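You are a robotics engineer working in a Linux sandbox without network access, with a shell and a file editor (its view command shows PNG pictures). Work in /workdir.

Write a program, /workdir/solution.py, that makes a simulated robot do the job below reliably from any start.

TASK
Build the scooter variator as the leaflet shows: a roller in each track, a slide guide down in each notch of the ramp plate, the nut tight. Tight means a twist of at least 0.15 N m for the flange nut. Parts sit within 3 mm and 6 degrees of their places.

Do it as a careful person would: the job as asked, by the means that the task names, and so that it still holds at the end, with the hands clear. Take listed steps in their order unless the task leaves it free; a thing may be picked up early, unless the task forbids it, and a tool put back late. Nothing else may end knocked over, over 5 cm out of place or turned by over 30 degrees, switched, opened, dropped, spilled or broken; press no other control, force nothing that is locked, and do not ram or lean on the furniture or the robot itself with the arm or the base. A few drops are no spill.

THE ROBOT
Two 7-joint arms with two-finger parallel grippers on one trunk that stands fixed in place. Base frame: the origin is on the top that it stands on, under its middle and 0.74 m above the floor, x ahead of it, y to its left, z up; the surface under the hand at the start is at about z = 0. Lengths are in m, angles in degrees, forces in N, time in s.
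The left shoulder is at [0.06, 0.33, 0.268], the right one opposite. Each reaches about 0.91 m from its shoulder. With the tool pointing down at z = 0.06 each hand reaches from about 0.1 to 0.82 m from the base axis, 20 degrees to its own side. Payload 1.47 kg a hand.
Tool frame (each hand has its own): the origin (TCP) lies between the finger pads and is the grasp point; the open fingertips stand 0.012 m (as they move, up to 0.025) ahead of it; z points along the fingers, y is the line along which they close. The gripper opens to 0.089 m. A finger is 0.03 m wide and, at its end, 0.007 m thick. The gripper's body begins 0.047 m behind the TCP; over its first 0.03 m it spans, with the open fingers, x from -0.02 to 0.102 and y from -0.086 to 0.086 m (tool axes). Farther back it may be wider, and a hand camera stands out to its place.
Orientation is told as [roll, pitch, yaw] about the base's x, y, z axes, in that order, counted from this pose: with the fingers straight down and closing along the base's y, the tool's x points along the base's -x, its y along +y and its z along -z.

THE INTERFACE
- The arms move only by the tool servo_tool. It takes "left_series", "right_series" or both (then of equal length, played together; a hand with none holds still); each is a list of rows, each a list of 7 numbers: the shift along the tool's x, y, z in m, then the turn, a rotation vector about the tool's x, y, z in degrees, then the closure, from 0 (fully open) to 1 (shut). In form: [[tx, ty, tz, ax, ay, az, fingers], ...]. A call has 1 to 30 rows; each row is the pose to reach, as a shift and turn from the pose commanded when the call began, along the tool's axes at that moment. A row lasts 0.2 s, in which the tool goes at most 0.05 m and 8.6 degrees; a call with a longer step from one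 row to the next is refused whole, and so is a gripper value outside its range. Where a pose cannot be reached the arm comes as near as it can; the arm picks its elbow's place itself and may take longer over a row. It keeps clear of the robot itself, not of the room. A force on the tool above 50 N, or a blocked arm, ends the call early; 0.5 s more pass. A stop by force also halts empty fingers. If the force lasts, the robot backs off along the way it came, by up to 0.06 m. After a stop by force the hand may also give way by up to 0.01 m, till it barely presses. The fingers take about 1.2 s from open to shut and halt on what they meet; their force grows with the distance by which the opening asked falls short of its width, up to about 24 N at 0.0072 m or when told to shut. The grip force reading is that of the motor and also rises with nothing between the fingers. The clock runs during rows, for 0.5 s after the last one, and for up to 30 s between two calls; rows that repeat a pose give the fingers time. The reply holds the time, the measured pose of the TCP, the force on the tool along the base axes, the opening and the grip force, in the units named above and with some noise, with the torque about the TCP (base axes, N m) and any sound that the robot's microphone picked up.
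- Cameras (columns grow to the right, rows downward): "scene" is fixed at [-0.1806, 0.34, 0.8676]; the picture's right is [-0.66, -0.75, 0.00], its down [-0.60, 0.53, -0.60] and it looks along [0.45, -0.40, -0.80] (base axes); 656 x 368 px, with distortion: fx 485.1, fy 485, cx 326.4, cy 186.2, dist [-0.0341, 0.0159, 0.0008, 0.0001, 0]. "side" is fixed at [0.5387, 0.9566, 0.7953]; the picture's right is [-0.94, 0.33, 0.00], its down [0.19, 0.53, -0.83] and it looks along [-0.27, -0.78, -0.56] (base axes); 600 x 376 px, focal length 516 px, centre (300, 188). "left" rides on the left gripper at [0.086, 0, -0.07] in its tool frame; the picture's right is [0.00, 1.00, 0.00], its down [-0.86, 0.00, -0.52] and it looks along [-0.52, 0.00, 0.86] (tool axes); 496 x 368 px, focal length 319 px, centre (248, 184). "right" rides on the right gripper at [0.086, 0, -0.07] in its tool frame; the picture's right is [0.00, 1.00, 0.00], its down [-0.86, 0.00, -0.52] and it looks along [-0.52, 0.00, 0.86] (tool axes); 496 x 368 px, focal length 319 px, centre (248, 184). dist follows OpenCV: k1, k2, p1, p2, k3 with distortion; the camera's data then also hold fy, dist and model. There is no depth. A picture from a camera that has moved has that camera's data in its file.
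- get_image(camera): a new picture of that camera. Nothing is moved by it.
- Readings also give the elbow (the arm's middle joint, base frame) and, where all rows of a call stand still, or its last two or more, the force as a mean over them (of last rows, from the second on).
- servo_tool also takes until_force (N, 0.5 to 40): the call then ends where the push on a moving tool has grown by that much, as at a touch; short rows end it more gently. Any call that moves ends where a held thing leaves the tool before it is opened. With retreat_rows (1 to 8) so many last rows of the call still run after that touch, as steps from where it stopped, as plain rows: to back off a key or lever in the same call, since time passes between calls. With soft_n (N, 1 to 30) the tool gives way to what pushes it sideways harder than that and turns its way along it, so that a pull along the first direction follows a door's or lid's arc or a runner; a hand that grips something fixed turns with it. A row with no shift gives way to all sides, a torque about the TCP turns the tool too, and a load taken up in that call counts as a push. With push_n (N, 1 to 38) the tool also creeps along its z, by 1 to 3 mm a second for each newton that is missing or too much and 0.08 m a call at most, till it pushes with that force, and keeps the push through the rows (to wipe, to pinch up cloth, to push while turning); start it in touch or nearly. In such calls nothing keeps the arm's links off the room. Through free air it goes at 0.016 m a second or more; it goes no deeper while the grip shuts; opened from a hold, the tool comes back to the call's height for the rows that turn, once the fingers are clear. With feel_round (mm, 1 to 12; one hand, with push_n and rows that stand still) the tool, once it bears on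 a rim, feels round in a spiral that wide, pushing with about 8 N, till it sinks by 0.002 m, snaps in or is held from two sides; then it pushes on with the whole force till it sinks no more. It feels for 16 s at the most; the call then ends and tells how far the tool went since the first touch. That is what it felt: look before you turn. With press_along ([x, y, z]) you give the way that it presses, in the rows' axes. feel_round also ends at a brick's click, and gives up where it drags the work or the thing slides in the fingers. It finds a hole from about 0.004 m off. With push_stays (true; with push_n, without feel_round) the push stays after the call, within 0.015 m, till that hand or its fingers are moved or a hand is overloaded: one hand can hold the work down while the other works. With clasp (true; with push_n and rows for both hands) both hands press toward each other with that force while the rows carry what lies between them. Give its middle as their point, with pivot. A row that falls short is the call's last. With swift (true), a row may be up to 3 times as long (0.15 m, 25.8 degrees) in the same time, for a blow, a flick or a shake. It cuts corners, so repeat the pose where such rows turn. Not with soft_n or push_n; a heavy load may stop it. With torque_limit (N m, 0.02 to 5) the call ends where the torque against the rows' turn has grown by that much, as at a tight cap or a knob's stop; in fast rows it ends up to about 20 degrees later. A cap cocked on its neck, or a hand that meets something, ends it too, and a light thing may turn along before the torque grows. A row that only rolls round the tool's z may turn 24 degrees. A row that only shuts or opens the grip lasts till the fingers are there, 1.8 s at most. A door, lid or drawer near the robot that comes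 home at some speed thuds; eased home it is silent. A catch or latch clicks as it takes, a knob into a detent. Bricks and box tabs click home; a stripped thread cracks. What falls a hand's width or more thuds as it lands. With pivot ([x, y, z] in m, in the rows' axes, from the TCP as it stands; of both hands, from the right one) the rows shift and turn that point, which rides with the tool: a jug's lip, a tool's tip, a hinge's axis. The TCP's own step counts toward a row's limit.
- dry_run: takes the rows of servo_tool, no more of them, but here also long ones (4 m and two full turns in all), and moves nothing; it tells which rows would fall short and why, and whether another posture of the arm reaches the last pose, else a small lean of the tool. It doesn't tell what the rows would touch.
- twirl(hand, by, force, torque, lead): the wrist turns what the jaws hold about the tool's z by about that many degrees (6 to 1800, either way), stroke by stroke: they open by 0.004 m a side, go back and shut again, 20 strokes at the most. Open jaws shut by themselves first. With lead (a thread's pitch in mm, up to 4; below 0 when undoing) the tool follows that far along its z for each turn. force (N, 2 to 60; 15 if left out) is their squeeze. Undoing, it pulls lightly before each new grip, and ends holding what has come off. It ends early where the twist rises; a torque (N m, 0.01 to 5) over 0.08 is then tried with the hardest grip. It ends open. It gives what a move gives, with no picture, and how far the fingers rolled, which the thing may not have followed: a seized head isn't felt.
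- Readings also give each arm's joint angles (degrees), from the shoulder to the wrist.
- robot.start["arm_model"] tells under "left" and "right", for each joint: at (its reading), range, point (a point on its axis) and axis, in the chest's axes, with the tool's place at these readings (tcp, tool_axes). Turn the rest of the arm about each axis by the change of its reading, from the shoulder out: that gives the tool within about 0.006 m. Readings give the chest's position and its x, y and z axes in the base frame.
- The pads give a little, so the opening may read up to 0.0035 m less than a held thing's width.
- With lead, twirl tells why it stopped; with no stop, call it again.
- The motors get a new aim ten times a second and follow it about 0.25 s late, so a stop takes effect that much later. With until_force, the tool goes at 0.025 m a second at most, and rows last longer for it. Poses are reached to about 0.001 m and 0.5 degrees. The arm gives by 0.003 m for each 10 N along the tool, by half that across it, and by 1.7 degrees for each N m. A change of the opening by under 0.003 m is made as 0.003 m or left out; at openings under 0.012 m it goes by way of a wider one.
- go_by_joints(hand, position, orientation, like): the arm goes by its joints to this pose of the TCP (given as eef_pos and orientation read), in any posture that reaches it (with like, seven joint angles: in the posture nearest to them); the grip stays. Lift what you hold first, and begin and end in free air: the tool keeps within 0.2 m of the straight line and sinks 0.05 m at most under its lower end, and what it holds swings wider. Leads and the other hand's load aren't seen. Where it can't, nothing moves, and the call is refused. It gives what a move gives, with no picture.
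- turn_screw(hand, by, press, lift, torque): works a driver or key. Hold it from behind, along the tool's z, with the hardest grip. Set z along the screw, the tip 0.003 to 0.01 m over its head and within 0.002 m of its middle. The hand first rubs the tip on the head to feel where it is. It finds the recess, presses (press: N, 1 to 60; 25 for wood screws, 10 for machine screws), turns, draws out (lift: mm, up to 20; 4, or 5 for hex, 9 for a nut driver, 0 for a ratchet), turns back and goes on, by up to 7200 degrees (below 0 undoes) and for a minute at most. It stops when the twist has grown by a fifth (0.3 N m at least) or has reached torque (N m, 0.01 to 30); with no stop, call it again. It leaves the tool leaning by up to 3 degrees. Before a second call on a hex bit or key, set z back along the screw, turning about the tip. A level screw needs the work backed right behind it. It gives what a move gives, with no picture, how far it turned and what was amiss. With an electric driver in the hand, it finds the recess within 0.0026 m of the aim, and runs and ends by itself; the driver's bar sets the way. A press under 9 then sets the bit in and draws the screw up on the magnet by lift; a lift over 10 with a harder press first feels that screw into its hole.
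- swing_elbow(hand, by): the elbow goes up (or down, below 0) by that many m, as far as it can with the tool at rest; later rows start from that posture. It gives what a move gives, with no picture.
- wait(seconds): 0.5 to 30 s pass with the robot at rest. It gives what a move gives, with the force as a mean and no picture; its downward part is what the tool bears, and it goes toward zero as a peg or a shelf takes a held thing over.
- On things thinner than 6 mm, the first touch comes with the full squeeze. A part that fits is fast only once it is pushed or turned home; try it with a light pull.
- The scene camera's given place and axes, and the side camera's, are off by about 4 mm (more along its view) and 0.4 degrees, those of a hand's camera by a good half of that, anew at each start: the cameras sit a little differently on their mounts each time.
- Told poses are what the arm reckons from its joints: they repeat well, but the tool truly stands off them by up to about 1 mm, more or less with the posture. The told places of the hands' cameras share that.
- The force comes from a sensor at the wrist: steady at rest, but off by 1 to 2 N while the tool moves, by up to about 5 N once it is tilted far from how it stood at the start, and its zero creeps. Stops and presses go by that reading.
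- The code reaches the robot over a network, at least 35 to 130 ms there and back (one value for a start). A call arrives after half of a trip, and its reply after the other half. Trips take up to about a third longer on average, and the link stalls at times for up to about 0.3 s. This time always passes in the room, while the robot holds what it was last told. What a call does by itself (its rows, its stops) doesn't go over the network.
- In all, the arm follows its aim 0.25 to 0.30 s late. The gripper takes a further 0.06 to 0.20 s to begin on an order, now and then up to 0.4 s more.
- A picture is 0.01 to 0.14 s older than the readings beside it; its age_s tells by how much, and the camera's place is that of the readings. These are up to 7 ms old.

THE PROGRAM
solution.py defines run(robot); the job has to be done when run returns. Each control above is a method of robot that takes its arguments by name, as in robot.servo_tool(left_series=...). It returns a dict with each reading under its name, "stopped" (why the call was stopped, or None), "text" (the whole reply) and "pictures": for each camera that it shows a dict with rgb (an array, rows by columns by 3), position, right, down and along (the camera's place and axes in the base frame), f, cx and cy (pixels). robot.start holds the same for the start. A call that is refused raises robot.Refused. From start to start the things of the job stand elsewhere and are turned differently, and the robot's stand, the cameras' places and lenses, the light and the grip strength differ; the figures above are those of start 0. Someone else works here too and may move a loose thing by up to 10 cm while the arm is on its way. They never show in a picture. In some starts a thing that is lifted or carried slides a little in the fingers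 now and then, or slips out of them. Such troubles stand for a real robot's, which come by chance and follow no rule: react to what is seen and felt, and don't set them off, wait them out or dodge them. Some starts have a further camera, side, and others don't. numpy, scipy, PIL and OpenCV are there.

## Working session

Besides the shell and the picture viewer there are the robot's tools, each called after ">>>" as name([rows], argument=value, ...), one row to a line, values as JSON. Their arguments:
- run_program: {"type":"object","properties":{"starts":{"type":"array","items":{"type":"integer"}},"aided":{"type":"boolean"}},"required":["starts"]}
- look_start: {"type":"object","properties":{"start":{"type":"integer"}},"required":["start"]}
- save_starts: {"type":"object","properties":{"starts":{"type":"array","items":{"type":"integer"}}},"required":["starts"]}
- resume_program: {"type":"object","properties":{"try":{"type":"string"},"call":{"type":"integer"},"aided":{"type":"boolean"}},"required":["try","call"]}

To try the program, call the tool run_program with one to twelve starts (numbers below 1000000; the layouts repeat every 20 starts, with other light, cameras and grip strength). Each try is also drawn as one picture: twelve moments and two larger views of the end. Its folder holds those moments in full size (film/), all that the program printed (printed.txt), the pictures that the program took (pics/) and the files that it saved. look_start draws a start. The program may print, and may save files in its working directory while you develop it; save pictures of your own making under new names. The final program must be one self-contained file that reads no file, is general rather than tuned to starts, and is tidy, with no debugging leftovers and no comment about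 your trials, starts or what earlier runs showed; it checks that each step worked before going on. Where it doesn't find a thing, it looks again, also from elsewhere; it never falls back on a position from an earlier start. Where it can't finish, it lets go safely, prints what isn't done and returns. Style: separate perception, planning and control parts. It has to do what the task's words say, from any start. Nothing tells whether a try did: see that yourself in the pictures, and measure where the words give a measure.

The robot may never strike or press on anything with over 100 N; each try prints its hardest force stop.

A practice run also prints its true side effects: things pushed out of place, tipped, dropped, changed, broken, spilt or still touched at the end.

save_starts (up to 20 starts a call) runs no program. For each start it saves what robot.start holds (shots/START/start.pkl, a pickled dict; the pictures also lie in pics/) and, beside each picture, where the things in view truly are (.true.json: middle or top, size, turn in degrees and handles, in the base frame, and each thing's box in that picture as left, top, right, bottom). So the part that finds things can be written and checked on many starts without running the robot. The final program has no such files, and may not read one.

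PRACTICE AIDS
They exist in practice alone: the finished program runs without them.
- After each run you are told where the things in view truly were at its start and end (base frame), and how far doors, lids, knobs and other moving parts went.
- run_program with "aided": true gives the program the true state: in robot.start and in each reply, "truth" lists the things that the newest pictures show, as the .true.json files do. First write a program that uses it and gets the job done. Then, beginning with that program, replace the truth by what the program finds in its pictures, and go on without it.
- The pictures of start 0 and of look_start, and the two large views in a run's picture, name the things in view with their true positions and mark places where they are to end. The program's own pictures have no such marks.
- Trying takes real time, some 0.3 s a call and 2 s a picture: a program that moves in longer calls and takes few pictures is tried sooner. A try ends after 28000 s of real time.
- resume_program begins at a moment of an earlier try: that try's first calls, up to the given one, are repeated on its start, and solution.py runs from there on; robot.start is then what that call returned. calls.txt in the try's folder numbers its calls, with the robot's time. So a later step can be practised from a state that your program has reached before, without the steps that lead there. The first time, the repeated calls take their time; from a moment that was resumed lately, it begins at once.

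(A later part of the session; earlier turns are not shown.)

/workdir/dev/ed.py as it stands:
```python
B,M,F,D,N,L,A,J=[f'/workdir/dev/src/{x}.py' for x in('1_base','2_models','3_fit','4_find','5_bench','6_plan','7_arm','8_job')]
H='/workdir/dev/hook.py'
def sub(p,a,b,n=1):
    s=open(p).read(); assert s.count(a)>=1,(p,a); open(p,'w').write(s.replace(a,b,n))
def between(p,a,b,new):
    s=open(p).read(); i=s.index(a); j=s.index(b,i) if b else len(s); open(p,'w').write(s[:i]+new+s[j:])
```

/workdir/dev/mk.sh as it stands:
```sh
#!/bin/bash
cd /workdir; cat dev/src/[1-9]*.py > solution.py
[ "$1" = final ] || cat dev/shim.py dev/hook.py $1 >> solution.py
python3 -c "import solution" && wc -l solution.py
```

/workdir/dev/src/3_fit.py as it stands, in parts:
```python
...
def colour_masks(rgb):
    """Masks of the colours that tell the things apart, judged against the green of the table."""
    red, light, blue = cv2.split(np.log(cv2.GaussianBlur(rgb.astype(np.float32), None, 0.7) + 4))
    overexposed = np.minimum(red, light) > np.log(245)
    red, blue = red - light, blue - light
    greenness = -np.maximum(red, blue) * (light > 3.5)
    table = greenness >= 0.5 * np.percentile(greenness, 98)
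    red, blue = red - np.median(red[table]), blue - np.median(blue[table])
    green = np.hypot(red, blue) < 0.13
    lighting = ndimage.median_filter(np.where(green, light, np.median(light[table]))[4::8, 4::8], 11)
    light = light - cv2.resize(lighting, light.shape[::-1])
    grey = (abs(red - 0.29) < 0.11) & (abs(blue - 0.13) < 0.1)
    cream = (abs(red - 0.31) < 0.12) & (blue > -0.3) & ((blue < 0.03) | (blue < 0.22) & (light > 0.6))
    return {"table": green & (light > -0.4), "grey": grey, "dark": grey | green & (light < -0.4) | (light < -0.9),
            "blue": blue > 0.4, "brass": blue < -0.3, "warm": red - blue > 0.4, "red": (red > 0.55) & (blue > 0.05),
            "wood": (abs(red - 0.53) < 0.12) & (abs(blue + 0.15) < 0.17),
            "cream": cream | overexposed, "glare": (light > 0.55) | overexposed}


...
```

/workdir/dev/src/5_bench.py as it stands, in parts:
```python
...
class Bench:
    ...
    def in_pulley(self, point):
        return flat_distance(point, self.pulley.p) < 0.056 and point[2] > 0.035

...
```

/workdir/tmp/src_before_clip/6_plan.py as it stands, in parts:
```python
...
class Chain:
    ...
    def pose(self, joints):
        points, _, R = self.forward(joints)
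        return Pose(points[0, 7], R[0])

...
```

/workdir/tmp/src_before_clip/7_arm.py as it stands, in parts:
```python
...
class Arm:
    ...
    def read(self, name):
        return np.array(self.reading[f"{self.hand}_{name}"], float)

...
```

```bash
cd /workdir && cat dev/src/6_plan.py
```

```text
# ======================================================================================
# Planning
# ======================================================================================

class Chain:
    """Kinematics of one arm, from the model that the robot tells at the start."""

    def __init__(self, start, hand):
        model, chest = start["arm_model"][hand], np.array(start["chest axes"])
        self.at = np.array(model["at"])
        self.low, self.high = np.array(model["range"]).T
        self.points = np.array(model["point"] + [model["tcp"]]) @ chest + start["chest position"]
        axes = np.array(model["axis"]) @ chest
        self.axes = axes / np.linalg.norm(axes, axis=1, keepdims=True)
        self.tool = Rotation.from_matrix((np.array(model["tool_axes"]) @ chest).T).as_matrix()
        self.shoulder = self.points[0]
        self.side = np.sign(self.shoulder[1])
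        self.home = Pose.tool(0.33, 0.36 * self.side, 0.32, -110 * self.side)  # out of the other arm's way

    def forward(self, joints):
        """For rows of joint angles: the seven joints' points and the TCP, the joints' axes, the tool's axes."""
        joints = np.atleast_2d(joints)
        R = np.tile(np.eye(3), (len(joints), 1, 1))
        points, axes = [np.tile(self.shoulder, (len(joints), 1))], []
        for j in range(7):
            axes.append(R @ self.axes[j])
            R = R @ Rotation.from_rotvec(np.outer(joints[:, j] - self.at[j], self.axes[j]), degrees=True).as_matrix()
            points.append(points[-1] + R @ (self.points[j + 1] - self.points[j]))
        return np.stack(points, 1), np.stack(axes, 1), R @ self.tool

    def pose(self, joints):
        points, _, R = self.forward(joints)
        return Pose(points[0, 7], R[0])

    def solve(self, pose, wrist=0.0):
        """Elbow-up joint angles for a tool pose with joint 5 at the angle wrist, or None."""
        bearing = azimuth(pose.p - self.shoulder) * np.sign(self.axes[0, 2])
        joints = np.array([bearing, -10, 0, 140, wrist, -30 if wrist else 50, 0])
        free = [0, 1, 2, 3, 5, 6] if pose.R[2, 2] < -0.99 else list(range(7))
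        for count in range(40):
            points, axes, R = (a[0] for a in self.forward(joints))
            error = np.r_[pose.p - points[7], 0.2 * Rotation.from_matrix(pose.R @ R.T).as_rotvec()]
            if np.abs(error).max() < 1e-4:
                return joints if self.allows(joints) else None
            if count == 0:
                joints[6] = np.degrees(error[3:] @ axes[6] / 0.2)
                continue
            slopes = np.c_[np.cross(axes, points[7] - points[:7]), 0.2 * axes][free]
            step = np.degrees(np.linalg.solve(slopes @ slopes.T + 1e-4 * np.eye(len(free)), slopes @ error))
            joints[free] += step / max(1, np.abs(step).max() / 15)
            joints[6] = wrap(joints[6])
        return None

    def allows(self, joints):
        return bool(np.all((joints > self.low + 3) & (joints < self.high - 3)))

    def cover(self, joints, balls):
        """Centres (rows, n, 3) and radii of balls that cover the links, then of these balls round the hand."""
        points, _, R = self.forward(joints)
        shoulder, elbow, wrist, tcp = points[:, 0], points[:, 3], points[:, 4], points[:, 7]
        links = [shoulder + (elbow - shoulder) * t for t in (0.0, 0.35, 0.7)] + [elbow]
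        links += [elbow + (wrist - elbow) * t for t in (0.3, 0.6, 1.0)]
        links += [tcp - R[:, :, 2] * z for z in (0.25, 0.18)]
        hand = tcp[:, None] + balls[:, :3] @ R.transpose(0, 2, 1)
        radii = np.r_[0.12, 0.09, 0.09, 0.11, 0.09, 0.09, 0.10, 0.055, 0.05, balls[:, 3]]
        return np.concatenate([np.stack(links, 1), hand], 1), radii


def hand_balls(width):
    """Balls (x, y, z, radius in the tool frame) that cover the hand at this opening, with a margin."""
    tip, y = finger_reach(width), width / 2
    half = [(x, y + 0.0035, tip - z, 0.005) for x in np.linspace(-0.0125, 0.0125, 5) for z in (0.005, 0.013, 0.024)]
    half += [(x, y + 0.008, tip - z, 0.007) for x in (-0.003, 0.003) for z in (0.015, 0.026)]
    half += [(0, y + 0.016, tip - 0.054, 0.024), (0, y + 0.034, tip - 0.078, 0.03), (0, 0.03, -0.105, 0.045)]
    half = np.array(half)
    rest = [(0.086, 0, -0.078, 0.034), (0.055, 0, -0.10, 0.025), (-0.04, 0, -0.135, 0.045), (0, 0, -0.15, 0.05)]
    return np.vstack([half, half * [1, -1, 1, 1], rest])


TABLE = bounded([0, 0, 1, 0])


class Planner:
    """Finds postures and joint routes for one arm that keep clear of the room and of the other arm."""

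    WRISTS = (0.0, 165.0, -165.0)  # the turned-over wrist reaches close to the arm's own foot

    def __init__(self, chain, obstacles, other_arm):
        """obstacles() lists what is in the room; other_arm is the centres and radii of balls that cover it."""
        self.chain, self.obstacles, self.other_arm = chain, obstacles, other_arm
        self.own_column = post(chain.shoulder, 0.058, 0.33)

    def clearance(self, joints, balls):
        """Least distance to anything, over rows of joint angles, with these balls round the hand."""
        centres, radii = self.chain.cover(joints, balls)
        others, other_radii = self.other_arm
        between = np.linalg.norm(centres[:, :, None] - others, axis=-1) - radii[:, None] - other_radii
        return min(gap(self.obstacles() + [TABLE], centres[:, 1:], radii[1:]),
                   gap([self.own_column], centres[:, -len(balls):], balls[:, 3]), float(between.min()))

    def posture(self, poses, balls):
        """(clearance, joint angles at each pose) in the best of the wrist postures that reach them all."""
        best = (-np.inf, None)
        for wrist in self.WRISTS:
            joints = [self.chain.solve(poses[0], wrist)]
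            joints += [self.chain.solve(pose, wrist) for pose in poses[1:] if joints[0] is not None]
            if all(q is not None for q in joints) and np.ptp([q[6] for q in joints]) < 90:
                joints = np.array(joints)
                between = np.vstack([joints] + [np.linspace(a, b, 5)[1:-1] for a, b in zip(joints, joints[1:])])
                best = max(best, (self.clearance(between, balls), joints), key=first)
                if wrist == 0:
                    break
        return best

    def routes(self, start, goal, balls):
        """Lists of joint angles to go through from start to goal: the clear ones, then one that barely is."""
        wanted = min(0.01, self.clearance(start, balls), self.clearance(goal, balls)) - 0.002
        tight = []
        for stops in self._ways(start, goal):
            path = [start] + stops + [goal]
            samples = np.vstack([np.linspace(a, b, 2 + int(np.max(np.abs(b - a) / [2, 2, 4, 2, 6, 4, 8])))
                                 for a, b in zip(path, path[1:])])
            clear = self.clearance(samples, balls)
            if clear >= wanted:
                yield path[1:]
            elif clear > min(wanted, 0) - 0.005:
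                tight.append((clear, path[1:]))
        yield from map(second, sorted(tight, key=first)[-1:])

    def _ways(self, start, goal):
        yield []
        ends = [(q, min(self.WRISTS, key=lambda wrist: abs(wrist - q[4]))) for q in (start, goal)]
        poses = [self.chain.pose(q) for q in (start, goal)]
        hubs = [[pose.p + UP * rise for pose in poses] for rise in (0.04, 0.1)]
        for z, radius, angle in itertools.product((0.17, 0.28), (0.29, 0.35), (45, 20, 65, 0)):
            hub = self.chain.shoulder * [1, 1, 0] + radius * heading(-self.chain.side * angle) + UP * z
            hubs.append([hub, hub])
        for points in hubs:
            stops = []
            for point, (end, wrist) in zip(points, ends):
                facing = azimuth(point - self.chain.shoulder) + (0 if wrist else 180)
                stops.append(self.chain.solve(Pose.tool(*point, facing), wrist))
                if stops[-1] is not None:
                    stops[-1][6] = end[6]
            if all(q is not None for q in stops):
                yield stops


CARRY_HEIGHT = 0.087  # of the underside of what is carried: over the shaft's end
FINGER_PLAY = 0.006   # on each side of a part, as the fingers come down
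PITCHES = (0, 20, -20, 35, -35, 55)  # by which a hand may lean to get at a part


@dataclass
class Grasp:
    arm: "Arm"
    tool: Pose
    joints: np.ndarray  # at the carrying height over it
    width: float
    play: float
    turning: float = None  # if the part is only to be laid down again: its turn about the closing line

    @property
    def to_build(self):
        return self.turning is None


@dataclass
class Seating:
    index: int          # of the seat
    pose: Pose          # of the part in it
    joints: np.ndarray  # at the carrying height over it


def carry_pose(tool, held, underside=CARRY_HEIGHT):
    """The tool pose straight above or below at which the held part's underside is at that height."""
    return tool.raised(underside - tool.outward(held.points)[:, 2].min())


def in_hand(tool, part):
    return Part(part.kind, tool.inverse() @ part.pose)


def load_balls(held):
    """Balls in the tool frame that cover a held part."""
    points = held.points[::len(held.points) // 30]
    return np.c_[points, np.full(len(points), 0.003)]


def strain(joints):
    """What speaks against a posture as such: a turned-over wrist, or its last joint near an end."""
    return 2.5 * (abs(joints[4]) > 90) + (abs(joints[6]) > 165)


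def effort(arm, joints, clearance=1.0):
    """What speaks against going to a posture: its strain, the way there, little room."""
    return strain(joints) + np.abs(joints - arm.joints).max() / 180 + 400 * max(0.008 - clearance, 0)


def alike(a, b):
    return flat_distance(a.p, b.p) < 0.03 and abs(wrap(a.yaw - b.yaw)) < 25


def handicap(arm, tool, part, hiding):
    """What speaks against a tool pose by a part: a long reach, a hidden part, a setback there."""
    sight = np.linspace(part.pose.p, tool.outward(arm.eye), 30)
    hidden = gap(hiding, sight, 0.004) < 0 < gap(hiding, sight[0], 0)
    return 3 * (flat_distance(arm.chain.shoulder, tool.p) + hidden + sum(alike(tool, pose) for pose in arm.shunned))


def plan_look(arms, part, hiding, yaws):
    """(arm, tool pose, joint angles) to look at the part from above, if possible from none of these yaws; or None."""
    options, z = [], max(part.points[:, 2].max() + 0.07, 0.115)
    for back, pitch in ((0.0, 0), (0.04, 0), (0.04, -25), (0.09, -25)):
        for arm, yaw in itertools.product(arms, range(0, 360, 30)):
            tool = Pose.tool(*(part.pose.p - back * heading(yaw))[:2], z + back / 2, yaw, pitch)
            clear, joints = arm.planner.posture([tool], hand_balls(0.04))
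            if clear > 0.002:
                repeats = sum(abs(wrap(yaw - other)) < 50 for other in yaws)
                cost = effort(arm, joints[0], clear) + handicap(arm, tool, part, hiding) + 2 * repeats + 30 * back
                options.append((cost, arm, tool, joints[0]))
        if options and min(options, key=first)[0] < 4:
            break
    return min(options, key=first)[1:] if options else None


def plan_seat(arm, held, seats):
    """The easiest way to bring the held part to one of the seats, which maps indices to poses; or None."""
    options, kind = [], held.kind
    balls = np.vstack([hand_balls(kind.width), load_balls(held)])
    for (index, seat), yaw in itertools.product(seats.items(), range(0, 360, kind.rests[0][1] or 30)):
        pose = Pose(seat.p, turn(yaw) @ seat.R)
        clear, joints = arm.planner.posture([carry_pose(pose @ held.pose.inverse(), held)], balls)
        if clear > 0:
            cost = effort(arm, joints[0]) + (kind is NUT) * abs(joints[0][6]) / 30
            options.append((cost, Seating(index, pose, joints[0])))
    return min(options, key=first)[1] if options else None


def as_seated(tool, part):
    """The part in the tool frame, with the axes that it has in its seat."""
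    along = part.pose.R[:, 2 if part.kind is ROLLER else 1]
    along, up = (-along if part.kind is ROLLER else along), part.up
    axes = np.array([np.cross(along, up), along, up]).T @ part.kind.rests[0][0]
    return in_hand(tool, Part(part.kind, Pose(part.pose.p, axes)))


def plan_grasp(arms, part, seats, hiding):
    """The easiest grasp from which the part can be put in its seat, or None."""
    kind, options = part.kind, []
    if part.lean > 30:
        return None
    for arm, closing, play in itertools.product(arms, kind.closings, (FINGER_PLAY, FINGER_PLAY / 2)):
        y, z = part.pose.R @ closing, -part.up
        tool = Pose(part.pose.p - z * (kind.grip + finger_reach(kind.width)), np.array([np.cross(y, z), y, z]).T)
        if play == FINGER_PLAY or len(options) < 2:
            above = carry_pose(tool, in_hand(tool, part))
            clear, joints = arm.planner.posture([above, tool], hand_balls(kind.width + 2 * play))
            if clear > -0.001:
                grasp = Grasp(arm, tool, joints[0], kind.width, play)
                cost = effort(arm, joints[0], clear) + handicap(arm, tool.raised(0.03), part, hiding)
                options.append((cost + 2 * (play < FINGER_PLAY) - 8 * is_over(grasp), grasp))
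    least, best = np.inf, None
    for cost, grasp in sorted(options, key=first):
        seating = cost < least and plan_seat(grasp.arm, as_seated(grasp.tool, part), seats[grasp.arm])
        if seating and cost + strain(seating.joints) < least:
            least, best = cost + strain(seating.joints), grasp
    return best


def fingertip_depth(axes, width):
    """How far the lower corner of the fingers reaches below the TCP."""
    return 0.015 * abs(axes[2, 0]) - finger_reach(width) * axes[2, 2]


def over(grasp, part, room):
    """The tool pose straight over the grasp with so much room between the fingertips and the part."""
    return grasp.tool.at_height(part.points[:, 2].max() + room + fingertip_depth(grasp.tool.R, grasp.width))


def is_over(grasp):
    """Whether the hand stands just over this grasp."""
    aim, tool = grasp.arm.aim, grasp.tool
    return flat_distance(tool.p, aim.p) < 0.008 and abs(wrap(tool.yaw - aim.yaw)) < 12 and aim.p[2] - tool.p[2] < 0.05


def pinch(part, axes, turning, play, obstacles, margin):
    """(merit, tool pose, width) of the best place for pads with these axes on a part that is to be turned; or None."""
    points = (part.points - part.pose.p) @ axes
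    x, z = np.mgrid[-0.02:0.021:0.002, -0.016:0.013:0.001].reshape(2, -1)  # where the fingers end
    inside = np.minimum(0.015 - abs(points[:, 0] - x[:, None]), z[:, None] - points[:, 2])
    hold, faces = 1.0, []
    for outward in (points[:, 1], -points[:, 1]):
        faces.append(np.where(inside > -0.001, outward, 0.0).max(1))
        touching = abs(outward - faces[-1][:, None]) < 0.0005
        hold = np.minimum(hold, (np.clip(inside / 0.004, 0, 1) * touching).sum(1) / (touching.sum(1) + 1))
    widths = faces[0] + faces[1]
    after = (axes @ turn(turning, "y"))[2]
    drop = (points @ after).min() - (x * after[0] + z * after[2] - 0.015 * abs(after[0]))
    merit = 10 * np.minimum(hold, 0.4) - 200 * np.maximum(drop, 0) - 30 * abs(x) - 100 * widths
    lowest = part.pose.p[2] + x * axes[2, 0] + z * axes[2, 2] - 0.015 * abs(axes[2, 0])
    good = np.flatnonzero((hold > 0.1) & (lowest > 0.002) & (widths > 0.008) & (widths < 0.07))
    tcps = part.pose.p + np.c_[x, faces[0] - widths / 2, z - finger_reach(np.minimum(widths, 0.07))] @ axes.T
    balls = hand_balls(widths[good].max(initial=0.0) + 2 * play)
    room = distances(obstacles, tcps[good, None] + balls[:, :3] @ axes.T) - balls[:, 3]
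    best = max(good[(room > margin).all(1)], key=merit.item, default=None)
    return None if best is None else (merit[best], Pose(tcps[best], axes), widths[best])


def ways_to_turn(part):
    """(yaw, pitch, turning) of hands that close on the part's faces, and can turn it toward standing right."""
    for closing in ALL_ROUND[::6 if part.kind is GUIDE else 2] + [UP, -UP]:
        y = part.pose.R @ closing
        if abs(y[2]) < 0.3:
            ups = [part.pose.R @ up for up in part.kind.ups if abs(up @ closing) < 0.1]
            least = min((azimuth([up[2], np.cross(up, UP) @ y]) for up in ups), key=abs, default=0.0)
            needed = [least, -least] if abs(least) > 150 else [least] * (abs(least) > 30)
            for turning in {round(np.clip(angle, -most, most)) for angle in needed for most in (90, 78)}:
                yield azimuth(y) - 90, 0.12 * abs(turning) - turning / 2, turning
            yield from itertools.product([azimuth(y) - 90], PITCHES, [0])


def plan_turn(arms, part, obstacles):
    """A grasp to turn the part toward the way it's built in, or at least to move it to more room; or None."""
    nearby = [obstacle for obstacle in obstacles if gap([obstacle], part.pose.p, 0) < 0.12] + [TABLE]
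    roomy = itertools.product(ways_to_turn(part), (FINGER_PLAY, FINGER_PLAY / 2))
    cramped = itertools.product(itertools.product(range(0, 360, 15), PITCHES, [0]), [FINGER_PLAY / 3])
    for ways, margin in ((roomy, 0.0), (cramped, -0.0016)):
        options = []
        for (yaw, pitch, turning), play in ways:
            found = pinch(part, Pose.tool(0, 0, 0, yaw, pitch).R, turning, play, nearby, margin)
            if found:
                merit, tool, width = found
                merit += abs(turning) / 12 + 300 * play - abs(pitch) / 40
                merit -= 3 * sum(alike(tool, pose) for arm in arms for pose in arm.shunned)
                options.append((merit, tool, width, play, turning))
        for _, tool, width, play, turning in sorted(options, key=first, reverse=True):
            poses = [carry_pose(tool, in_hand(tool, part)), tool]
            for arm in sorted(arms, key=lambda arm: abs(flat_distance(arm.chain.shoulder, tool.p) - 0.4)):
                clear, joints = arm.planner.posture(poses, hand_balls(width + 2 * play))
                if clear > margin - 0.001 and any(arm.planner.routes(arm.joints, joints[0], arm.hand_balls())):
                    return Grasp(arm, tool, joints[0], width, play, turning)
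    return None


def plan_set_down(arm, held, axes, spots):
    """(tool pose, joint angles above it) to lay the held part on one of the spots, with the tool leaning like axes."""
    balls = hand_balls(arm.width + 0.01)
    for spot in spots[:40]:
        options = []
        for yaw in range(0, 360, 30):
            R = turn(yaw) @ axes
            tool = carry_pose(Pose(spot - R @ held.pose.p, R), held, 0.0005)
            tool = tool.at_height(max(tool.p[2], fingertip_depth(R, arm.width) + 0.001))
            clear, joints = arm.planner.posture([carry_pose(tool, held), tool], balls)
            if clear > -0.0005:
                options.append((effort(arm, joints[0]), tool, joints[0]))
        if options:
            return min(options, key=first)[1:]
    return None
```

```bash
cd /workdir && cat dev/src/7_arm.py dev/src/8_job.py
```

```text
# ======================================================================================
# Control
# ======================================================================================

FULL_OPENING = 0.089


class Setback(Exception):
    """A step did not work out, and may be tried again."""


class Arm:
    """One arm with its gripper and its camera."""

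    def __init__(self, robot, hand, obstacles):
        self.robot, self.hand, self.reading = robot, hand, robot.start
        self.chain, other = (Chain(robot.start, name) for name in (hand, "left" if hand == "right" else "right"))
        parked = other.cover(other.solve(other.home), hand_balls(FULL_OPENING))
        self.planner = Planner(self.chain, obstacles, parked)
        self.partner, self.mount = None, Pose.level(0, 0, 0)
        self.held = None  # the part between the fingers, with its pose in the tool frame
        self.aim, self.opening = self.pose, FULL_OPENING
        self.errand, self.shunned = self.pose, []  # where it was last sent, and where that led to a setback
        self.eye = self.pose.inward(np.array(robot.start["pictures"][hand]["position"]))

    def read(self, name):
        return np.array(self.reading[f"{self.hand}_{name}"], float)

    @property
    def pose(self):
        return Pose(self.read("eef_pos"), turn(self.read("orientation"), "xyz") @ DOWN)

    @property
    def joints(self):
        return self.read("joint angles")

    @property
    def width(self):
        return float(self.read("gripper_width"))

    def hand_balls(self):
        return np.vstack([hand_balls(self.width), load_balls(self.held)]) if self.held else hand_balls(self.width)

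    def check_hold(self):
        if self.width < 0.005:
            raise Setback(f"the {self.held.kind.name} slipped out of the fingers")

    def look(self, blocks=()):
        picture = self.robot.get_image(camera=self.hand)["pictures"][self.hand]
        return View(picture, self.mount, [(finger_shape(self.width), self.pose), *blocks])

    def travel(self, pose, joints=None):
        """Goes through free air to the pose, by the joints, so that the elbow stays up."""
        partner = self.partner.chain.cover(self.partner.joints, self.partner.hand_balls())
        planner = Planner(self.chain, self.planner.obstacles, partner)
        if joints is None:
            clear, found = planner.posture([pose], self.hand_balls())
            if clear < -0.005:
                raise Setback(f"the {self.hand} hand has no room at {pose.p.round(2)}")
            joints = found[0]
        for tried in range(5):
            routes = planner.routes(self.joints, joints, self.hand_balls())
            route = next(itertools.islice(routes, tried, None), None)
            if route and all(self._leg(stop, pose if stop is route[-1] else None) for stop in route):
                return
        raise Setback(f"the {self.hand} arm has no free way to {pose.p.round(2)}")

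    def _leg(self, joints, pose):
        """One leg of a route; the wrist turns over in short steps."""
        turning = abs(joints[4] - self.joints[4])
        steps = np.linspace(self.joints, joints, 2 + int(turning // 20) * (turning > 60))[1:-1]
        return all(self._go(step) for step in steps) and self._go(joints, pose)

    def _go(self, joints, pose=None, splits=3):
        """Goes to these joint angles, by halves if the robot refuses.  Returns whether it got there."""
        pose = pose or self.chain.pose(joints)
        try:
            self.reading = self.robot.go_by_joints(
                hand=self.hand, position=pose.p.tolist(), like=joints.tolist(),
                orientation=Rotation.from_matrix(pose.R @ DOWN).as_euler("xyz", degrees=True).tolist())
        except self.robot.Refused:
            halfway = (self.joints + joints) / 2
            return splits > 0 and self._go(halfway, None, splits - 1) and self._go(joints, pose, splits - 1)
        self.aim = self.pose if self.reading["stopped"] else pose
        if self.reading["stopped"]:
            raise Setback(self.reading["stopped"])
        return True

    def _servo(self, steps, **options):
        """Plays rows of (shift, turn) with the fingers as they are set.  Returns why it was stopped, or None."""
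        closure = np.clip(1 - self.opening / FULL_OPENING, 0, 1)
        rows = np.c_[steps, np.full(len(steps), closure)].tolist()
        self.reading = self.robot.servo_tool(**{f"{self.hand}_series": rows}, **options)
        return self.reading["stopped"]

    def move(self, pose, step=0.03, until_force=None):
        """Goes straight to the pose, by so much a row.  Returns why it didn't get there, or None."""
        shift = self.aim.inward(pose.p)
        twist = Rotation.from_matrix(self.aim.R.T @ pose.R).as_rotvec(degrees=True)
        count = int(np.clip(np.ceil(max(np.linalg.norm(shift) / step, np.linalg.norm(twist) / 8)), 1, 29))
        steps = np.outer([*range(1, count + 1), count], np.r_[shift, twist] / count)
        stop = self._servo(steps, **({"until_force": until_force} if until_force else {}))
        if stop:
            done = np.clip(self.aim.inward(self.pose.p) @ shift / max(shift @ shift, 1e-12), 0, 1)
            pose = self.aim @ Pose(shift * done, Rotation.from_rotvec(twist * done, degrees=True).as_matrix())
        astray = np.linalg.norm(pose.p - self.pose.p) > 0.005
        self.aim = self.pose if astray else pose
        return stop or ("the arm falls short" if astray else None)

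    def true_up(self, pose):
        """Makes up for what the hand lags sideways behind this pose."""
        for _ in range(2):
            lag = (pose.p - self.pose.p) * [1, 1, 0]
            if np.linalg.norm(lag) > 0.0003:
                self.move(Pose(self.aim.p + lag, self.aim.R))

    def feel_round(self, millimetres):
        """Presses down and feels round in a spiral so wide, till what the hand holds sinks in."""
        stop = self._servo(np.zeros((2, 6)), push_n=8, feel_round=millimetres)
        self.aim = Pose(self.pose.p - (0.0 if stop else 0.003) * UP, self.aim.R)

    def fingers(self, opening):
        """Sets the opening; 0 grips."""
        if opening != self.opening:
            self.opening = opening
            self._servo(np.zeros((1, 6)))

    def twirl(self, by, torque, lead):
        """Turns what is between the fingers along its thread.  Returns why it stopped early, or None."""
        self.reading = self.robot.twirl(hand=self.hand, by=by, force=15, torque=torque, lead=lead)
        self.aim, self.opening = self.pose, self.width
        return self.reading["stopped"]

    def rise(self, z=0.115):
        if self.aim.p[2] < z - 0.002:
            self.move(self.aim.at_height(z))

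    def release(self, wider=0.006):
        self.fingers(min(self.width + wider, FULL_OPENING))
        self.held = None
        self.rise(0.135)

    def let_go(self):
        """Lowers what the hand still holds onto whatever is below it."""
        if self.held:
            self.move(carry_pose(self.aim, self.held, 0.0), until_force=4)
            self.release()

    def park(self):
        if np.linalg.norm(self.aim.p - self.chain.home.p) > 0.01:
            self.errand = self.chain.home
            self.rise()
            self.travel(self.chain.home)

    def bring(self, pose, joints=None):
        """Takes the other arm out of the way, then this one to the pose."""
        self.errand = pose
        self.partner.park()
        self.rise()
        self.travel(pose, joints)


@dataclass
class WayIn:
    """How a part goes down into its seat."""
    entry: float   # height of its underside as it starts
    lowest: float  # height of the fingertips at the end
    force: float   # that ends the way down before
    slack: float   # how far over its seat it may be let go


WAYS_IN = {SLEEVE: WayIn(0.079, 0.046, 6, 0.022), ROLLER: WayIn(0.061, 0.0485, 8, 0.009),
           PLATE: WayIn(0.079, 0.053, 6, 0.0015), GUIDE: WayIn(0.061, 0.0555, 10, 0.004),
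           NUT: WayIn(0.079, 0.070, 4, 0.0095)}
NUT_TORQUE, NUT_LEAD = 0.3, 1.25
PATIENCE = 8  # setbacks in a row, with no part built in between

# (x, y, z, yaw) of the left hand as it looks over the table; the right hand mirrors them.
LOOKOUTS = ([(0.33, 0.32, 0.32, 90), (0.28, 0.13, 0.32, 0), (0.33, 0.36, 0.32, -110)],
            [(0.30, 0.42, 0.32, 150), (0.28, 0.10, 0.30, 60), (0.33, 0.10, 0.32, -50), (0.36, 0.30, 0.32, -20),
             (0.24, 0.17, 0.32, -150), (0.26, 0.50, 0.32, 175)])


class Job:
    """The steps of the leaflet."""

    def __init__(self, robot):
        self.arms = [Arm(robot, hand, lambda: self.bench.obstacles()) for hand in ("left", "right")]
        self.arms[0].partner, self.arms[1].partner = self.arms[::-1]
        self.bench = Bench([arm.chain.shoulder for arm in self.arms])
        self.pulley = {}  # as each arm sees it
        self.stock_known, self.setbacks = False, 0
        self.troubles = (Setback, robot.Refused, ValueError, IndexError)  # the last two from pictures that show nothing

    def run(self):
        while self.bench.next_kind() and self.setbacks < PATIENCE:
            try:
                if self.stock_known:
                    self.build(self.bench.next_kind())
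                    self.setbacks = 0
                    for arm in self.arms:
                        arm.shunned.clear()
                else:
                    self.take_stock()
                    self.stock_known = True
            except self.troubles as trouble:
                print(f"Setback: {trouble}.")
                self.stock_known, self.setbacks = False, self.setbacks + 1
                for arm in self.arms:
                    arm.shunned.append(arm.errand)

    def end(self):
        """Lets go, takes the hands clear, and tells what is left to do."""
        for step, arm in itertools.product((self.empty_hand, Arm.let_go, Arm.park), self.arms):
            try:
                step(arm)
            except self.troubles as trouble:
                print(f"Trouble in clearing the {arm.hand} hand: {trouble}.")
        missing = [f"{len(self.bench.open_seats(kind))} x {kind.name}" for kind in KINDS if self.bench.open_seats(kind)]
        print(f"Not done: {', '.join(missing)}." if missing else "The variator is built and its nut is tight.")

    # ---- looking about ----

    def take_stock(self):
        """Finds out anew where everything is."""
        for arm in self.arms:
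            self.empty_hand(arm)
        wide = {arm: self.look_over_table(arm) for arm in self.arms}
        if len(self.pulley) < 2:
            self.calibrate(wide)
            self.bench.map_table(sum(wide.values(), []))
            return
        arm, kind = self.arms[self.setbacks % 2], self.bench.next_kind()
        close = self.look_into_pulley(arm, 4)
        self.bench.check_seats(close, self.pulley[arm], GUIDE if kind is NUT else kind)
        if kind is GUIDE and len(self.bench.open_seats(GUIDE)) == len(GUIDE.seats):
            self.bench.check_seats(close, self.pulley[arm], PLATE)
        self.bench.map_table(sum(wide.values(), []))
        self.bench.search_pulley(close, self.pulley[arm], self.bench.next_kind())

    def look_over_table(self, arm):
        """Wide views; after a setback that comes back, from more places."""
        side, views = arm.chain.side, []
        for x, y, z, yaw in sum(LOOKOUTS[:1 + (self.setbacks > 1)], []):
            lookout = Pose.tool(x, side * y, z, side * yaw)
            if arm.planner.posture([lookout], arm.hand_balls())[0] > 0.005:
                arm.bring(lookout)
                arm.fingers(FULL_OPENING)
                views.append(arm.look())
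        return views

    def look_into_pulley(self, arm, count):
        """Close views from so many of the pulley's four sides, beginning with the nearest."""
        centre = self.bench.pulley.p
        facing = azimuth(centre - arm.chain.shoulder) + 180
        turnings, views = [-135, -45, 45, 135], []
        if wrap(arm.aim.yaw - facing) > 0:
            turnings.reverse()
        if count == 2 and abs(wrap(arm.aim.yaw - facing)) < 90:
            turnings = turnings[1:]
        for turning in turnings[:count]:
            arm.bring(Pose.tool(*centre[:2], 0.135, facing + turning))
            views.append(arm.look())
        return views

    def calibrate(self, wide):
        """Finds the pulley in the wide views, then measures it and each camera's seat on its hand from close by."""
        everything = sum(wide.values(), [])
        pulley, score = find_pulley(everything)
        if score < 0.22:
            raise Setback("the pulley isn't in sight")
        self.bench.pulley = pulley
        self.bench.map_walls(everything)
        for arm in self.arms:
            views = self.look_into_pulley(arm, 4)
            pulley, score, mount = calibrate(views, self.bench.pulley)
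            if score < 0.38:
                raise Setback("the pulley doesn't show clearly")
            arm.mount = mount
            self.pulley[arm] = self.bench.pulley = face_ribs(views, pulley)
            for view in wide[arm]:
                view.camera = view.told @ mount

    def seats(self, arm, kind):
        return {i: self.pulley[arm] @ kind.seats[i] for i in self.bench.open_seats(kind)}

    # ---- taking a part ----

    def fetch(self, kind):
        """Gets a part of this kind into a hand, the right way up.  Returns the arm."""
        parts = [part for part in self.bench.loose if part.kind is kind]
        if not parts:
            self.bench.doubted.clear()
            raise Setback(f"no {kind.name} is in sight")
        part = max(parts, key=lambda part: part.score + self.bench.in_pulley(part.pose.p))
        self.bench.loose.remove(part)
        for _ in range(6):
            part, grasp = self.examine(part)
            if grasp:
                self.take(grasp, part)
                grasp.arm.held = as_seated(grasp.arm.pose, Part(kind, grasp.arm.pose @ grasp.arm.held.pose))
                return grasp.arm
            grasp = plan_turn(self.arms, part, self.bench.obstacles())
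            if grasp is None:
                raise Setback(f"no hand can take the {kind.name}")
            self.hover(grasp, part)
            self.take(grasp, part)
            part = self.set_aside(grasp.arm, grasp.turning)
        raise Setback(f"the {kind.name} won't stand the right way up")

    def examine(self, part):
        """Looks at the part from close by.  Returns it as seen, and a grasp with the hand just over it, or None."""
        kind, views, yaws = part.kind, [], []
        hiding = [post(self.bench.pulley.p, 0.056, 0.06)]
        self.bench.doubted.append(part)
        for _ in range(6):
            grasp = plan_grasp(self.arms, part, {arm: self.seats(arm, kind) for arm in self.arms}, hiding)
            if len(views) > 1 and (grasp is None or is_over(grasp)):
                self.bench.doubted.pop()
                return part, grasp
            if grasp and views:
                arm = grasp.arm
                self.hover(grasp, part)
            else:
                plan = (plan_look([grasp.arm], part, hiding, [grasp.tool.yaw]) if grasp
                        else plan_look(self.arms, part, hiding, yaws))
                if plan is None:
                    raise Setback(f"no hand gets near the {kind.name}")
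                arm, tool, joints = plan
                arm.bring(tool, joints)
                arm.fingers(kind.width + 2 * FINGER_PLAY)
            views.append(arm.look(self.bench.assembly(self.pulley[arm])))
            yaws.append(arm.aim.yaw)
            floor = self.bench.floor(kind, part.pose.p)
            seen = settle(views[-1], identify(views[:-1][:1] + views[-1:], kind, part.pose.p, floor), floor)
            if seen.score > 0.25:
                part = seen
            elif len(views) > 1:
                raise Setback(f"the {kind.name} isn't where it was seen")
        raise Setback(f"the {kind.name} doesn't look the same twice")

    def hover(self, grasp, part):
        """Brings the open fingers just over the part."""
        arm = grasp.arm
        arm.bring(carry_pose(grasp.tool, in_hand(grasp.tool, part)), grasp.joints)
        arm.fingers(grasp.width + 2 * grasp.play)
        if arm.move(over(grasp, part, 0.02), until_force=8):
            raise Setback(f"something is in the way over the {part.kind.name}")

    def straddle(self, grasp, part):
        """From just over the part: brings the open fingers down on both sides of it."""
        arm = grasp.arm
        arm.fingers(grasp.width + 2 * grasp.play)
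        arm.move(over(grasp, part, 0.007))
        if arm.move(grasp.tool, until_force=6) and arm.pose.p[2] > grasp.tool.p[2] + 0.003:
            raise Setback(f"the fingers met something by the {part.kind.name}")

    def take(self, grasp, part):
        """From just over the part: grips it and lifts it."""
        arm, tool, kind = grasp.arm, grasp.tool, part.kind
        self.straddle(grasp, part)
        arm.fingers(0)
        least = 0.82 * grasp.width if grasp.to_build else 0.7 * min(grasp.width, kind.width)
        if not least < arm.width < grasp.width + 0.0035:
            arm.fingers(grasp.width + 2 * grasp.play)
            raise Setback(f"the fingers missed the {kind.name}")
        arm.held = in_hand(arm.pose, part)
        arm.held.pose.p[1] = in_hand(tool, part).pose.p[1]
        arm.held = refit_held(arm.look(self.bench.assembly(self.pulley[arm])), arm.held, arm.pose, lifted=False)
        if arm.move(arm.aim.raised(0.02), until_force=15) and arm.width > 0.005:
            arm.release(0.01)
            raise Setback(f"the {kind.name} is stuck")
        arm.move(carry_pose(arm.aim, arm.held))
        arm.check_hold()

    def set_aside(self, arm, turning=0.0):
        """Lays what the hand holds on a free spot of the table, turned by so much about the closing line."""
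        held = arm.held
        plan = plan_set_down(arm, held, arm.aim.R @ turn(turning, "y"), self.bench.free_spots(arm.aim.p))
        if plan is None:
            raise Setback(f"there is no room to put the {held.kind.name} down")
        tool, joints = plan
        arm.bring(carry_pose(tool, held), joints)
        arm.move(tool.raised(0.02))
        arm.move(tool, until_force=4)
        arm.check_hold()
        part = Part(held.kind, arm.pose @ held.pose)
        arm.release(0.01)
        return part

    def empty_hand(self, arm):
        if arm.held and arm.width > 0.005:
            arm.rise(carry_pose(arm.aim, arm.held).p[2])
            self.set_aside(arm)
        arm.held = None

    # ---- building it in ----

    def build(self, kind):
        """Puts one part of this kind in its place, and makes sure of it."""
        arm, index = (self.reach_unfinished(), 0) if self.bench.unfinished else self.put_in(kind)
        if kind is PLATE:
            self.square(arm)
        if kind is NUT:
            self.tighten(arm)
        arm.release()
        completes_set = len(kind.seats) > 1 and self.bench.open_seats(kind) == [index]
        views = self.look_into_pulley(arm, 4 if completes_set else 2)
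        if not self.bench.check_seats(views, self.pulley[arm], kind, None if completes_set else [index]):
            raise Setback(f"a {kind.name} doesn't sit in its place")

    def put_in(self, kind):
        """Fetches a part and lowers it into a seat.  Returns the arm that holds it there, and the seat's index."""
        arm = self.fetch(kind)
        seating = plan_seat(arm, arm.held, self.seats(arm, kind))
        if seating is None:
            raise Setback(f"the {kind.name} can't be brought to its place")
        self.lower(arm, seating)
        return arm, seating.index

    def reach_unfinished(self):
        """Brings open fingers round the part that is on the shaft already.  Returns their arm."""
        part, self.bench.unfinished = self.bench.unfinished, None
        grasp = plan_grasp(self.arms, part, {arm: self.seats(arm, part.kind) for arm in self.arms}, [TABLE])
        if grasp is None:
            raise Setback(f"no hand can take the {part.kind.name} on the shaft")
        self.hover(grasp, part)
        self.straddle(grasp, part)
        return grasp.arm

    def lower(self, arm, seating):
        """Brings the held part over its seat and down into it."""
        kind, way = arm.held.kind, WAYS_IN[arm.held.kind]
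        tool = seating.pose @ arm.held.pose.inverse()
        bottom = way.lowest + finger_reach(kind.width)

        def is_down():
            arm.check_hold()
            return (arm.pose @ arm.held.pose).p[2] < seating.pose.p[2] + way.slack

        for spiral in (2, 3, 4):
            arm.travel(carry_pose(tool, arm.held, max(CARRY_HEIGHT, way.entry + 0.02)), seating.joints)
            arm.move(carry_pose(tool, arm.held, way.entry + 0.008))
            arm.check_hold()
            tool = self.line_up(arm, seating.pose)
            arm.move(carry_pose(tool, arm.held, way.entry), until_force=8)
            arm.true_up(tool)
            stop = arm.move(arm.aim.at_height(bottom), 0.002, way.force)
            if is_down() or not stop:
                return
            arm.feel_round(spiral)
            if is_down():
                arm.rise(bottom)
                return
            arm.rise(carry_pose(arm.aim, arm.held).p[2])
        raise Setback(f"the {kind.name} doesn't go down into its place")

    def line_up(self, arm, seat):
        """The tool pose that puts the held part in the seat, by one picture that shows both."""
        view, kind = arm.look(), arm.held.kind
        held = arm.held = refit_held(view, arm.held, arm.pose, lifted=True)
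        view = view.behind([(kind.shape, arm.pose @ held.pose)])
        sideways = 0.001 * np.eye(3)[:2]
        built = self.bench.assembly(self.pulley[arm])[1:]
        pulley = refine([view.behind(built)], PULLEY, self.pulley[arm], freedoms(sideways, [0.1 * UP]))[0]
        if kind is GUIDE:
            nominal = pulley @ PLATE.seats[0]
            plate = refine([view.behind([(PULLEY, pulley)])], PLATE.shape, nominal, freedoms(sideways, [2 * UP]))[0]
            pulley = Pose.level(*plate.p[:2], 0, pulley.yaw + np.clip(wrap(plate.yaw - nominal.yaw), -1, 1))
        return pulley @ self.pulley[arm].inverse() @ seat @ held.pose.inverse()

    def square(self, arm):
        """Turns the plate on the shaft till each rib stands in the middle of its notch."""
        seat = self.pulley[arm] @ PLATE.seats[0]
        arm.fingers(0)
        for _ in range(3):
            plate = refit_seated([arm.look(self.bench.assembly(self.pulley[arm]))], PLATE, seat)
            askew = wrap(plate.pose.yaw - seat.yaw)
            if abs(askew) < 0.6 or plate.score < 0.27:
                return
            arm.move(Pose(arm.aim.p, turn(-askew) @ arm.aim.R))

    def tighten(self, arm):
        """Runs the nut down the shaft till the twist has risen to its tightening torque."""
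        arm.held = None
        for _ in range(5):
            stop = arm.twirl(1080, NUT_TORQUE, NUT_LEAD)
            if stop and "torque asked" in stop:
                return
        arm.release()
        raise Setback("the nut doesn't come tight")


def run(robot):
    job = Job(robot)
    try:
        job.run()
    finally:
        job.end()
```

```bash
cd /workdir && cp -r dev/src tmp/src_before_e26 && cat > tmp/e26.py <<'EOF'
exec(open('/workdir/dev/ed.py').read())
between(J,'LOOKOUTS = (','class Job','''LOOKOUTS = ([(0.33, 0.32, 0.32, 90), (0.28, 0.13, 0.32, 0), (0.24, 0.17, 0.32, -150), (0.33, 0.36, 0.32, -110)],
            [(0.30, 0.42, 0.32, 150), (0.28, 0.10, 0.30, 60), (0.33, 0.10, 0.32, -50), (0.36, 0.30, 0.32, -20),
             (0.26, 0.50, 0.32, 175)])


''')
sub(F,'''    cream = (abs(red - 0.31) < 0.12) & (blue > -0.3) & ((blue < 0.03) | (blue < 0.22) & (light > 0.6))
''','''    pale = light > 0.6 - 0.4 * cv2.blur(green.astype(np.float32), (25, 25))  # the pulley is bright too, the table isn't
    cream = (abs(red - 0.31) < 0.12) & (blue > -0.3) & ((blue < 0.03) | (blue < 0.22) & pale)
''')
sub(J,'''            if seen.score > 0.25:
''','''            if seen.score > (0.25 if self.bench.in_pulley(seen.pose.p) else 0.32):
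''')
EOF
python3 tmp/e26.py && awk 'length>120' dev/src/*.py; dev/mk.sh; cat tmp/u9.py; cat tmp/u8b.py; cat tmp/u10.py; cat dev/askew.py; cat dev/hook.py; cat dev/shim.py
```

```text
1813 solution.py
exec(open('dev/dbg.py').read())
if len(sys.argv)>1: exec(open(sys.argv[1]).read())
tot=0;miss=0;T0=time.time(); S={k:[] for k in KD}
for d in sorted(glob.glob('runs/03[1-9]_*')):
    job=offjob(d,30); V=job.views; b=job.bench
    b.map_table(V); out=[]
    for k,p in truths(V):
        near=[q for q in b.loose if q.kind is KD[k] and flat_distance(q.pose.p,p.p)<0.008]; tot+=1
        if not near: miss+=1; out.append((k,p.p.round(3).tolist()))
        else: S[k].append(near[0].score)
    if out: print(d,out)
print(tot,miss,round(time.time()-T0),{k:(round(min(v),2),round(np.mean(v),2)) for k,v in S.items()})
exec(open('dev/dbg.py').read())
d='runs/035_start35'
job=offjob(d,30)
V=job.views; print([v.name[-7:] for v in V])
pt=np.array([0.124,0.005,0.009]); ims=[]
for v in V[::-1]:
    u=v.project(pt).astype(int); ok=v.sees(pt[None]+UP*0.008)[0]
    if not v.shows(u): print('out',v.name); continue
    c=np.pad(v.rgb,((30,30),(30,30),(0,0)))[u[1]:u[1]+60,u[0]:u[0]+60,::-1]
    m=np.pad(v.colours['cream'],30)[u[1]:u[1]+60,u[0]:u[0]+60]
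    print(v.name,u,ok,v.rgb[u[1]-1,u[0]],m.sum())
    ims+= [label(cv2.resize(np.ascontiguousarray(c),None,fx=4,fy=4,interpolation=0),v.name[-7:]),cv2.resize(np.dstack([m*255]*3).astype(np.uint8),None,fx=4,fy=4,interpolation=0)]
mont('tmp/a.png',ims,6,1)
b=job.bench
_loc=locate
def locate(views,kind,point,*a):
    r=_loc(views,kind,point,*a)
    if kind is GUIDE: print('cand',point.round(3),round(r.score,2))
    return r
b.map_table(V)
above=Overhead([v.behind(b.assembly(b.pulley)) for v in V],(-0.02,0.76),(-0.7,0.7))
print([(round(s,2),p.round(3).tolist()) for s,p in sorted(above.patches('cream',0.008,0.013),key=first,reverse=True)[:20]])
print([(p.pose.p.round(3),round(p.score,2)) for p in b.loose if p.kind is GUIDE])
import glob,re,pickle,numpy as np,collections
KIND={'sleeve':'steel sleeve','roller':'roller weight','ramp plate':'ramp plate','slide guide':'slide guide','flange nut':'flange nut'}
S=collections.defaultdict(list)
for d in sorted(glob.glob('/workdir/runs/0*')):
    try: L=open(d+'/log.txt').read().splitlines()
    except: continue
    for n,l in enumerate(L[:-2]):
        m=re.match(r'\d+ picture (\d+) \w+ examine (.*)',l)
        if not m or 'settle' not in L[n+2]: continue
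        try: D=pickle.load(open(d+f'/v{int(m[1]):03d}.pkl','rb'))
        except: continue
        p=np.array(eval(re.search(r'\[.*?\]',L[n+1])[0]))*1e-3; s=float(L[n+2].split()[-1])
        T=[t for t in D['truth'] or [] if t['name']==KIND[m[2].strip()]]
        e=min([np.linalg.norm(p-t['centre']) for t in T]+[1])
        S[m[2].strip(),'high' if p[2]>0.036 else 'table','true' if e<0.004 else 'near' if e<0.02 else 'false'].append(s)
for k in sorted(S):
    v=np.sort(S[k]); print(k,len(v),(v[:8] if k[2]=='true' else v[::-1][:10]).tolist())

_square=Job.square; _turned=[]
def square(self,arm):
    _square(self,arm)
    if not _turned:
        _turned.append(1); arm.move(Pose(arm.aim.p,turn(4)@arm.aim.R))
Job.square=square
_run=run
def _fmt(p): return f"{(p.p*1e3).round(1).tolist()} {Rotation.from_matrix(p.R).as_rotvec(degrees=True).round(1).tolist()}"
def run(robot):
    robot=Logged(robot); G=globals()
    def say(*a): robot.f.write('   # '+' '.join(map(str,a))+'\n'); robot.f.flush()
    def hook(name,fn):
        old=G[name]
        def new(*a,**k):
            r=old(*a,**k)
            try: fn(r,*a,**k)
            except Exception as e: say('hook',name,repr(e))
            return r
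        G[name]=new
    def rel(a,b): return f"d{((a.p-b.p)*1e3).round(1).tolist()} r{Rotation.from_matrix(a.R@b.R.T).as_rotvec(degrees=True).round(1).tolist()}"
    hook('identify',lambda r,views,kind,*a,**k: len(views)<5 and say('locate' if len(views)<3 else 'stray',kind.name,_fmt(r.pose),round(r.score,2)))
    hook('settle',lambda r,*a: say('settle',r.kind.name,round(r.score,2)))
    hook('refit_held',lambda r,view,held,tool,lifted: say('held' if lifted else 'grip',held.kind.name,(held.pose.p*1e3).round(1),rel(r.pose,held.pose),round(r.score,2)))
    hook('refit_seated',lambda r,views,kind,seat,*a: say('seated',kind.name,rel(r.pose,seat),round(r.score,2)))
    hook('plan_turn',lambda r,*a: say('turn',r and (r.arm.hand,_fmt(r.tool),round(r.width,4),r.play,r.turning)))
    hook('find_pulley',lambda r,*a: say('pulley',_fmt(r[0]),round(r[1],2)))
    hook('calibrate',lambda r,*a: say('calib',_fmt(r[0]),round(r[1],2)))
    G['print']=lambda *a: (say('PRINT',*a),__builtins__['print'](*a) if isinstance(__builtins__,dict) else __builtins__.print(*a))
    def tagged(cls,name):
        old=getattr(cls,name)
        def new(self,*a,**k):
            before=robot.tag; robot.tag=name+''.join(' '+getattr(x,'kind',x).name for x in a if isinstance(x,(Kind,Part)))
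            try: return old(self,*a,**k)
            finally: robot.tag=before
        setattr(cls,name,new)
    for n in [n for n in vars(Job) if not n.startswith('_') and callable(vars(Job)[n]) and not isinstance(vars(Job)[n],staticmethod)]: tagged(Job,n)
    om=Arm.move
    def move(self,pose,*a,**k):
        r=om(self,pose,*a,**k); say('off',((self.pose.p-pose.p)*1e3).round(1).tolist()); return r
    Arm.move=move
    ou=Bench.map_table
    def update(self,*a,**k):
        ou(self,*a,**k); say('loose',[(p.kind.name[:6],(p.pose.p*1e3).round().astype(int).tolist(),float(round(p.score,2))) for p in self.loose])
    Bench.map_table=update
    _run(robot)


# ---- development only ----
import pickle as _pickle, time as _time
class Logged:
    def __init__(s,robot): s.r=robot; s.start=robot.start; s.Refused=robot.Refused; s.last=robot.start; s.n=0; s.f=open('log.txt','w'); s.tag=''; s.calls=0
    def __getattr__(s,name):
        def call(**kw):
            s.calls+=1
            try: o=getattr(s.r,name)(**kw)
            except s.r.Refused as e:
                s.f.write(f'{s.calls} {name} REFUSED {e} {kw}\n'); s.f.flush(); raise
            if name=='get_image':
                s.n+=1; c=kw['camera']; P=dict(o['pictures'][c]); P['rgb']=cv2.imencode('.png',P['rgb'])[1]
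                _pickle.dump(dict(P=P,cam=c,tag=s.tag,truth=o.get('truth'),reading={k:v for k,v in s.last.items() if k not in('pictures','text')}),open(f'v{s.n:03d}.pkl','wb'))
                s.f.write(f'{s.calls} picture {s.n} {c} {s.tag}\n')
            elif name!='dry_run':
                s.last=o; h=kw.get('hand') or ('left' if 'left_series' in kw else 'right')
                extra={k:v for k,v in kw.items() if k not in('hand','like','position','orientation') and 'series' not in k}
                s.f.write(f"{s.calls} t={o['t']} {name[:5]} {h[0]} {o[h+'_eef_pos']} {o[h+'_orientation']} F{o[h+'_wrist_force']} w={o[h+'_gripper_width']} J{np.round(o[h+'_joint angles']).astype(int).tolist()} {extra or ''} {o.get('fingers rolled','')} {o['stopped'] or ''}\n")
            s.f.flush(); return o
        return call
```

```bash
cd /workdir && (timeout 560 python3 tmp/u9.py > tmp/u9.out 2>&1 &) ; timeout 200 python3 tmp/u8b.py; sleep 330; cat tmp/u9.out
```

```text
['006.pkl', '005.pkl', '004.pkl', '003.pkl', '002.pkl', '001.pkl']
out runs/035_start35/v001.pkl
out runs/035_start35/v002.pkl
runs/035_start35/v003.pkl [209 306] True [91 84 50] 109
out runs/035_start35/v004.pkl
out runs/035_start35/v005.pkl
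runs/035_start35/v006.pkl [287 313] True [236 235 224] 84
cand [0.416 0.252 0.013] 0.52
cand [0.422 0.1   0.013] 0.63
cand [0.124 0.002 0.013] 0.52
cand [0.284 0.61  0.013] 0.24
cand [0.526 0.468 0.013] 0.3
cand [0.258 0.608 0.013] 0.22
cand [0.484 0.156 0.013] 0.23
[(0.86, [0.416, 0.252, 0.013]), (0.77, [0.422, 0.1, 0.013]), (0.7, [0.114, 0.344, 0.013]), (0.68, [0.074, 0.276, 0.013]), (0.67, [0.116, -0.316, 0.013]), (0.64, [0.124, 0.002, 0.013]), (0.62, [0.098, 0.368, 0.013]), (0.61, [0.074, 0.382, 0.013]), (0.59, [0.098, 0.286, 0.013]), (0.55, [0.284, 0.61, 0.013]), (0.55, [0.616, -0.088, 0.013]), (0.55, [0.694, 0.18, 0.013]), (0.55, [0.068, -0.386, 0.013]), (0.53, [0.646, 0.176, 0.013]), (0.52, [0.672, 0.178, 0.013]), (0.52, [0.02, 0.374, 0.013]), (0.52, [0.068, -0.276, 0.013]), (0.51, [0.526, 0.468, 0.013]), (0.48, [0.608, 0.174, 0.013]), (0.47, [0.258, 0.608, 0.013])]
[(array([0.423, 0.099, 0.009]), 0.63), (array([0.416, 0.251, 0.009]), 0.52), (array([0.124, 0.004, 0.009]), 0.52)]
288 0 229 {'sleeve': (0.46, np.float64(0.64)), 'roller': (0.38, np.float64(0.51)), 'plate': (0.4, np.float64(0.58)), 'guide': (0.4, np.float64(0.54)), 'nut': (0.41, np.float64(0.54))}
```

```bash
cd /workdir && dev/mk.sh dev/askew.py
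```

```text
1820 solution.py
```

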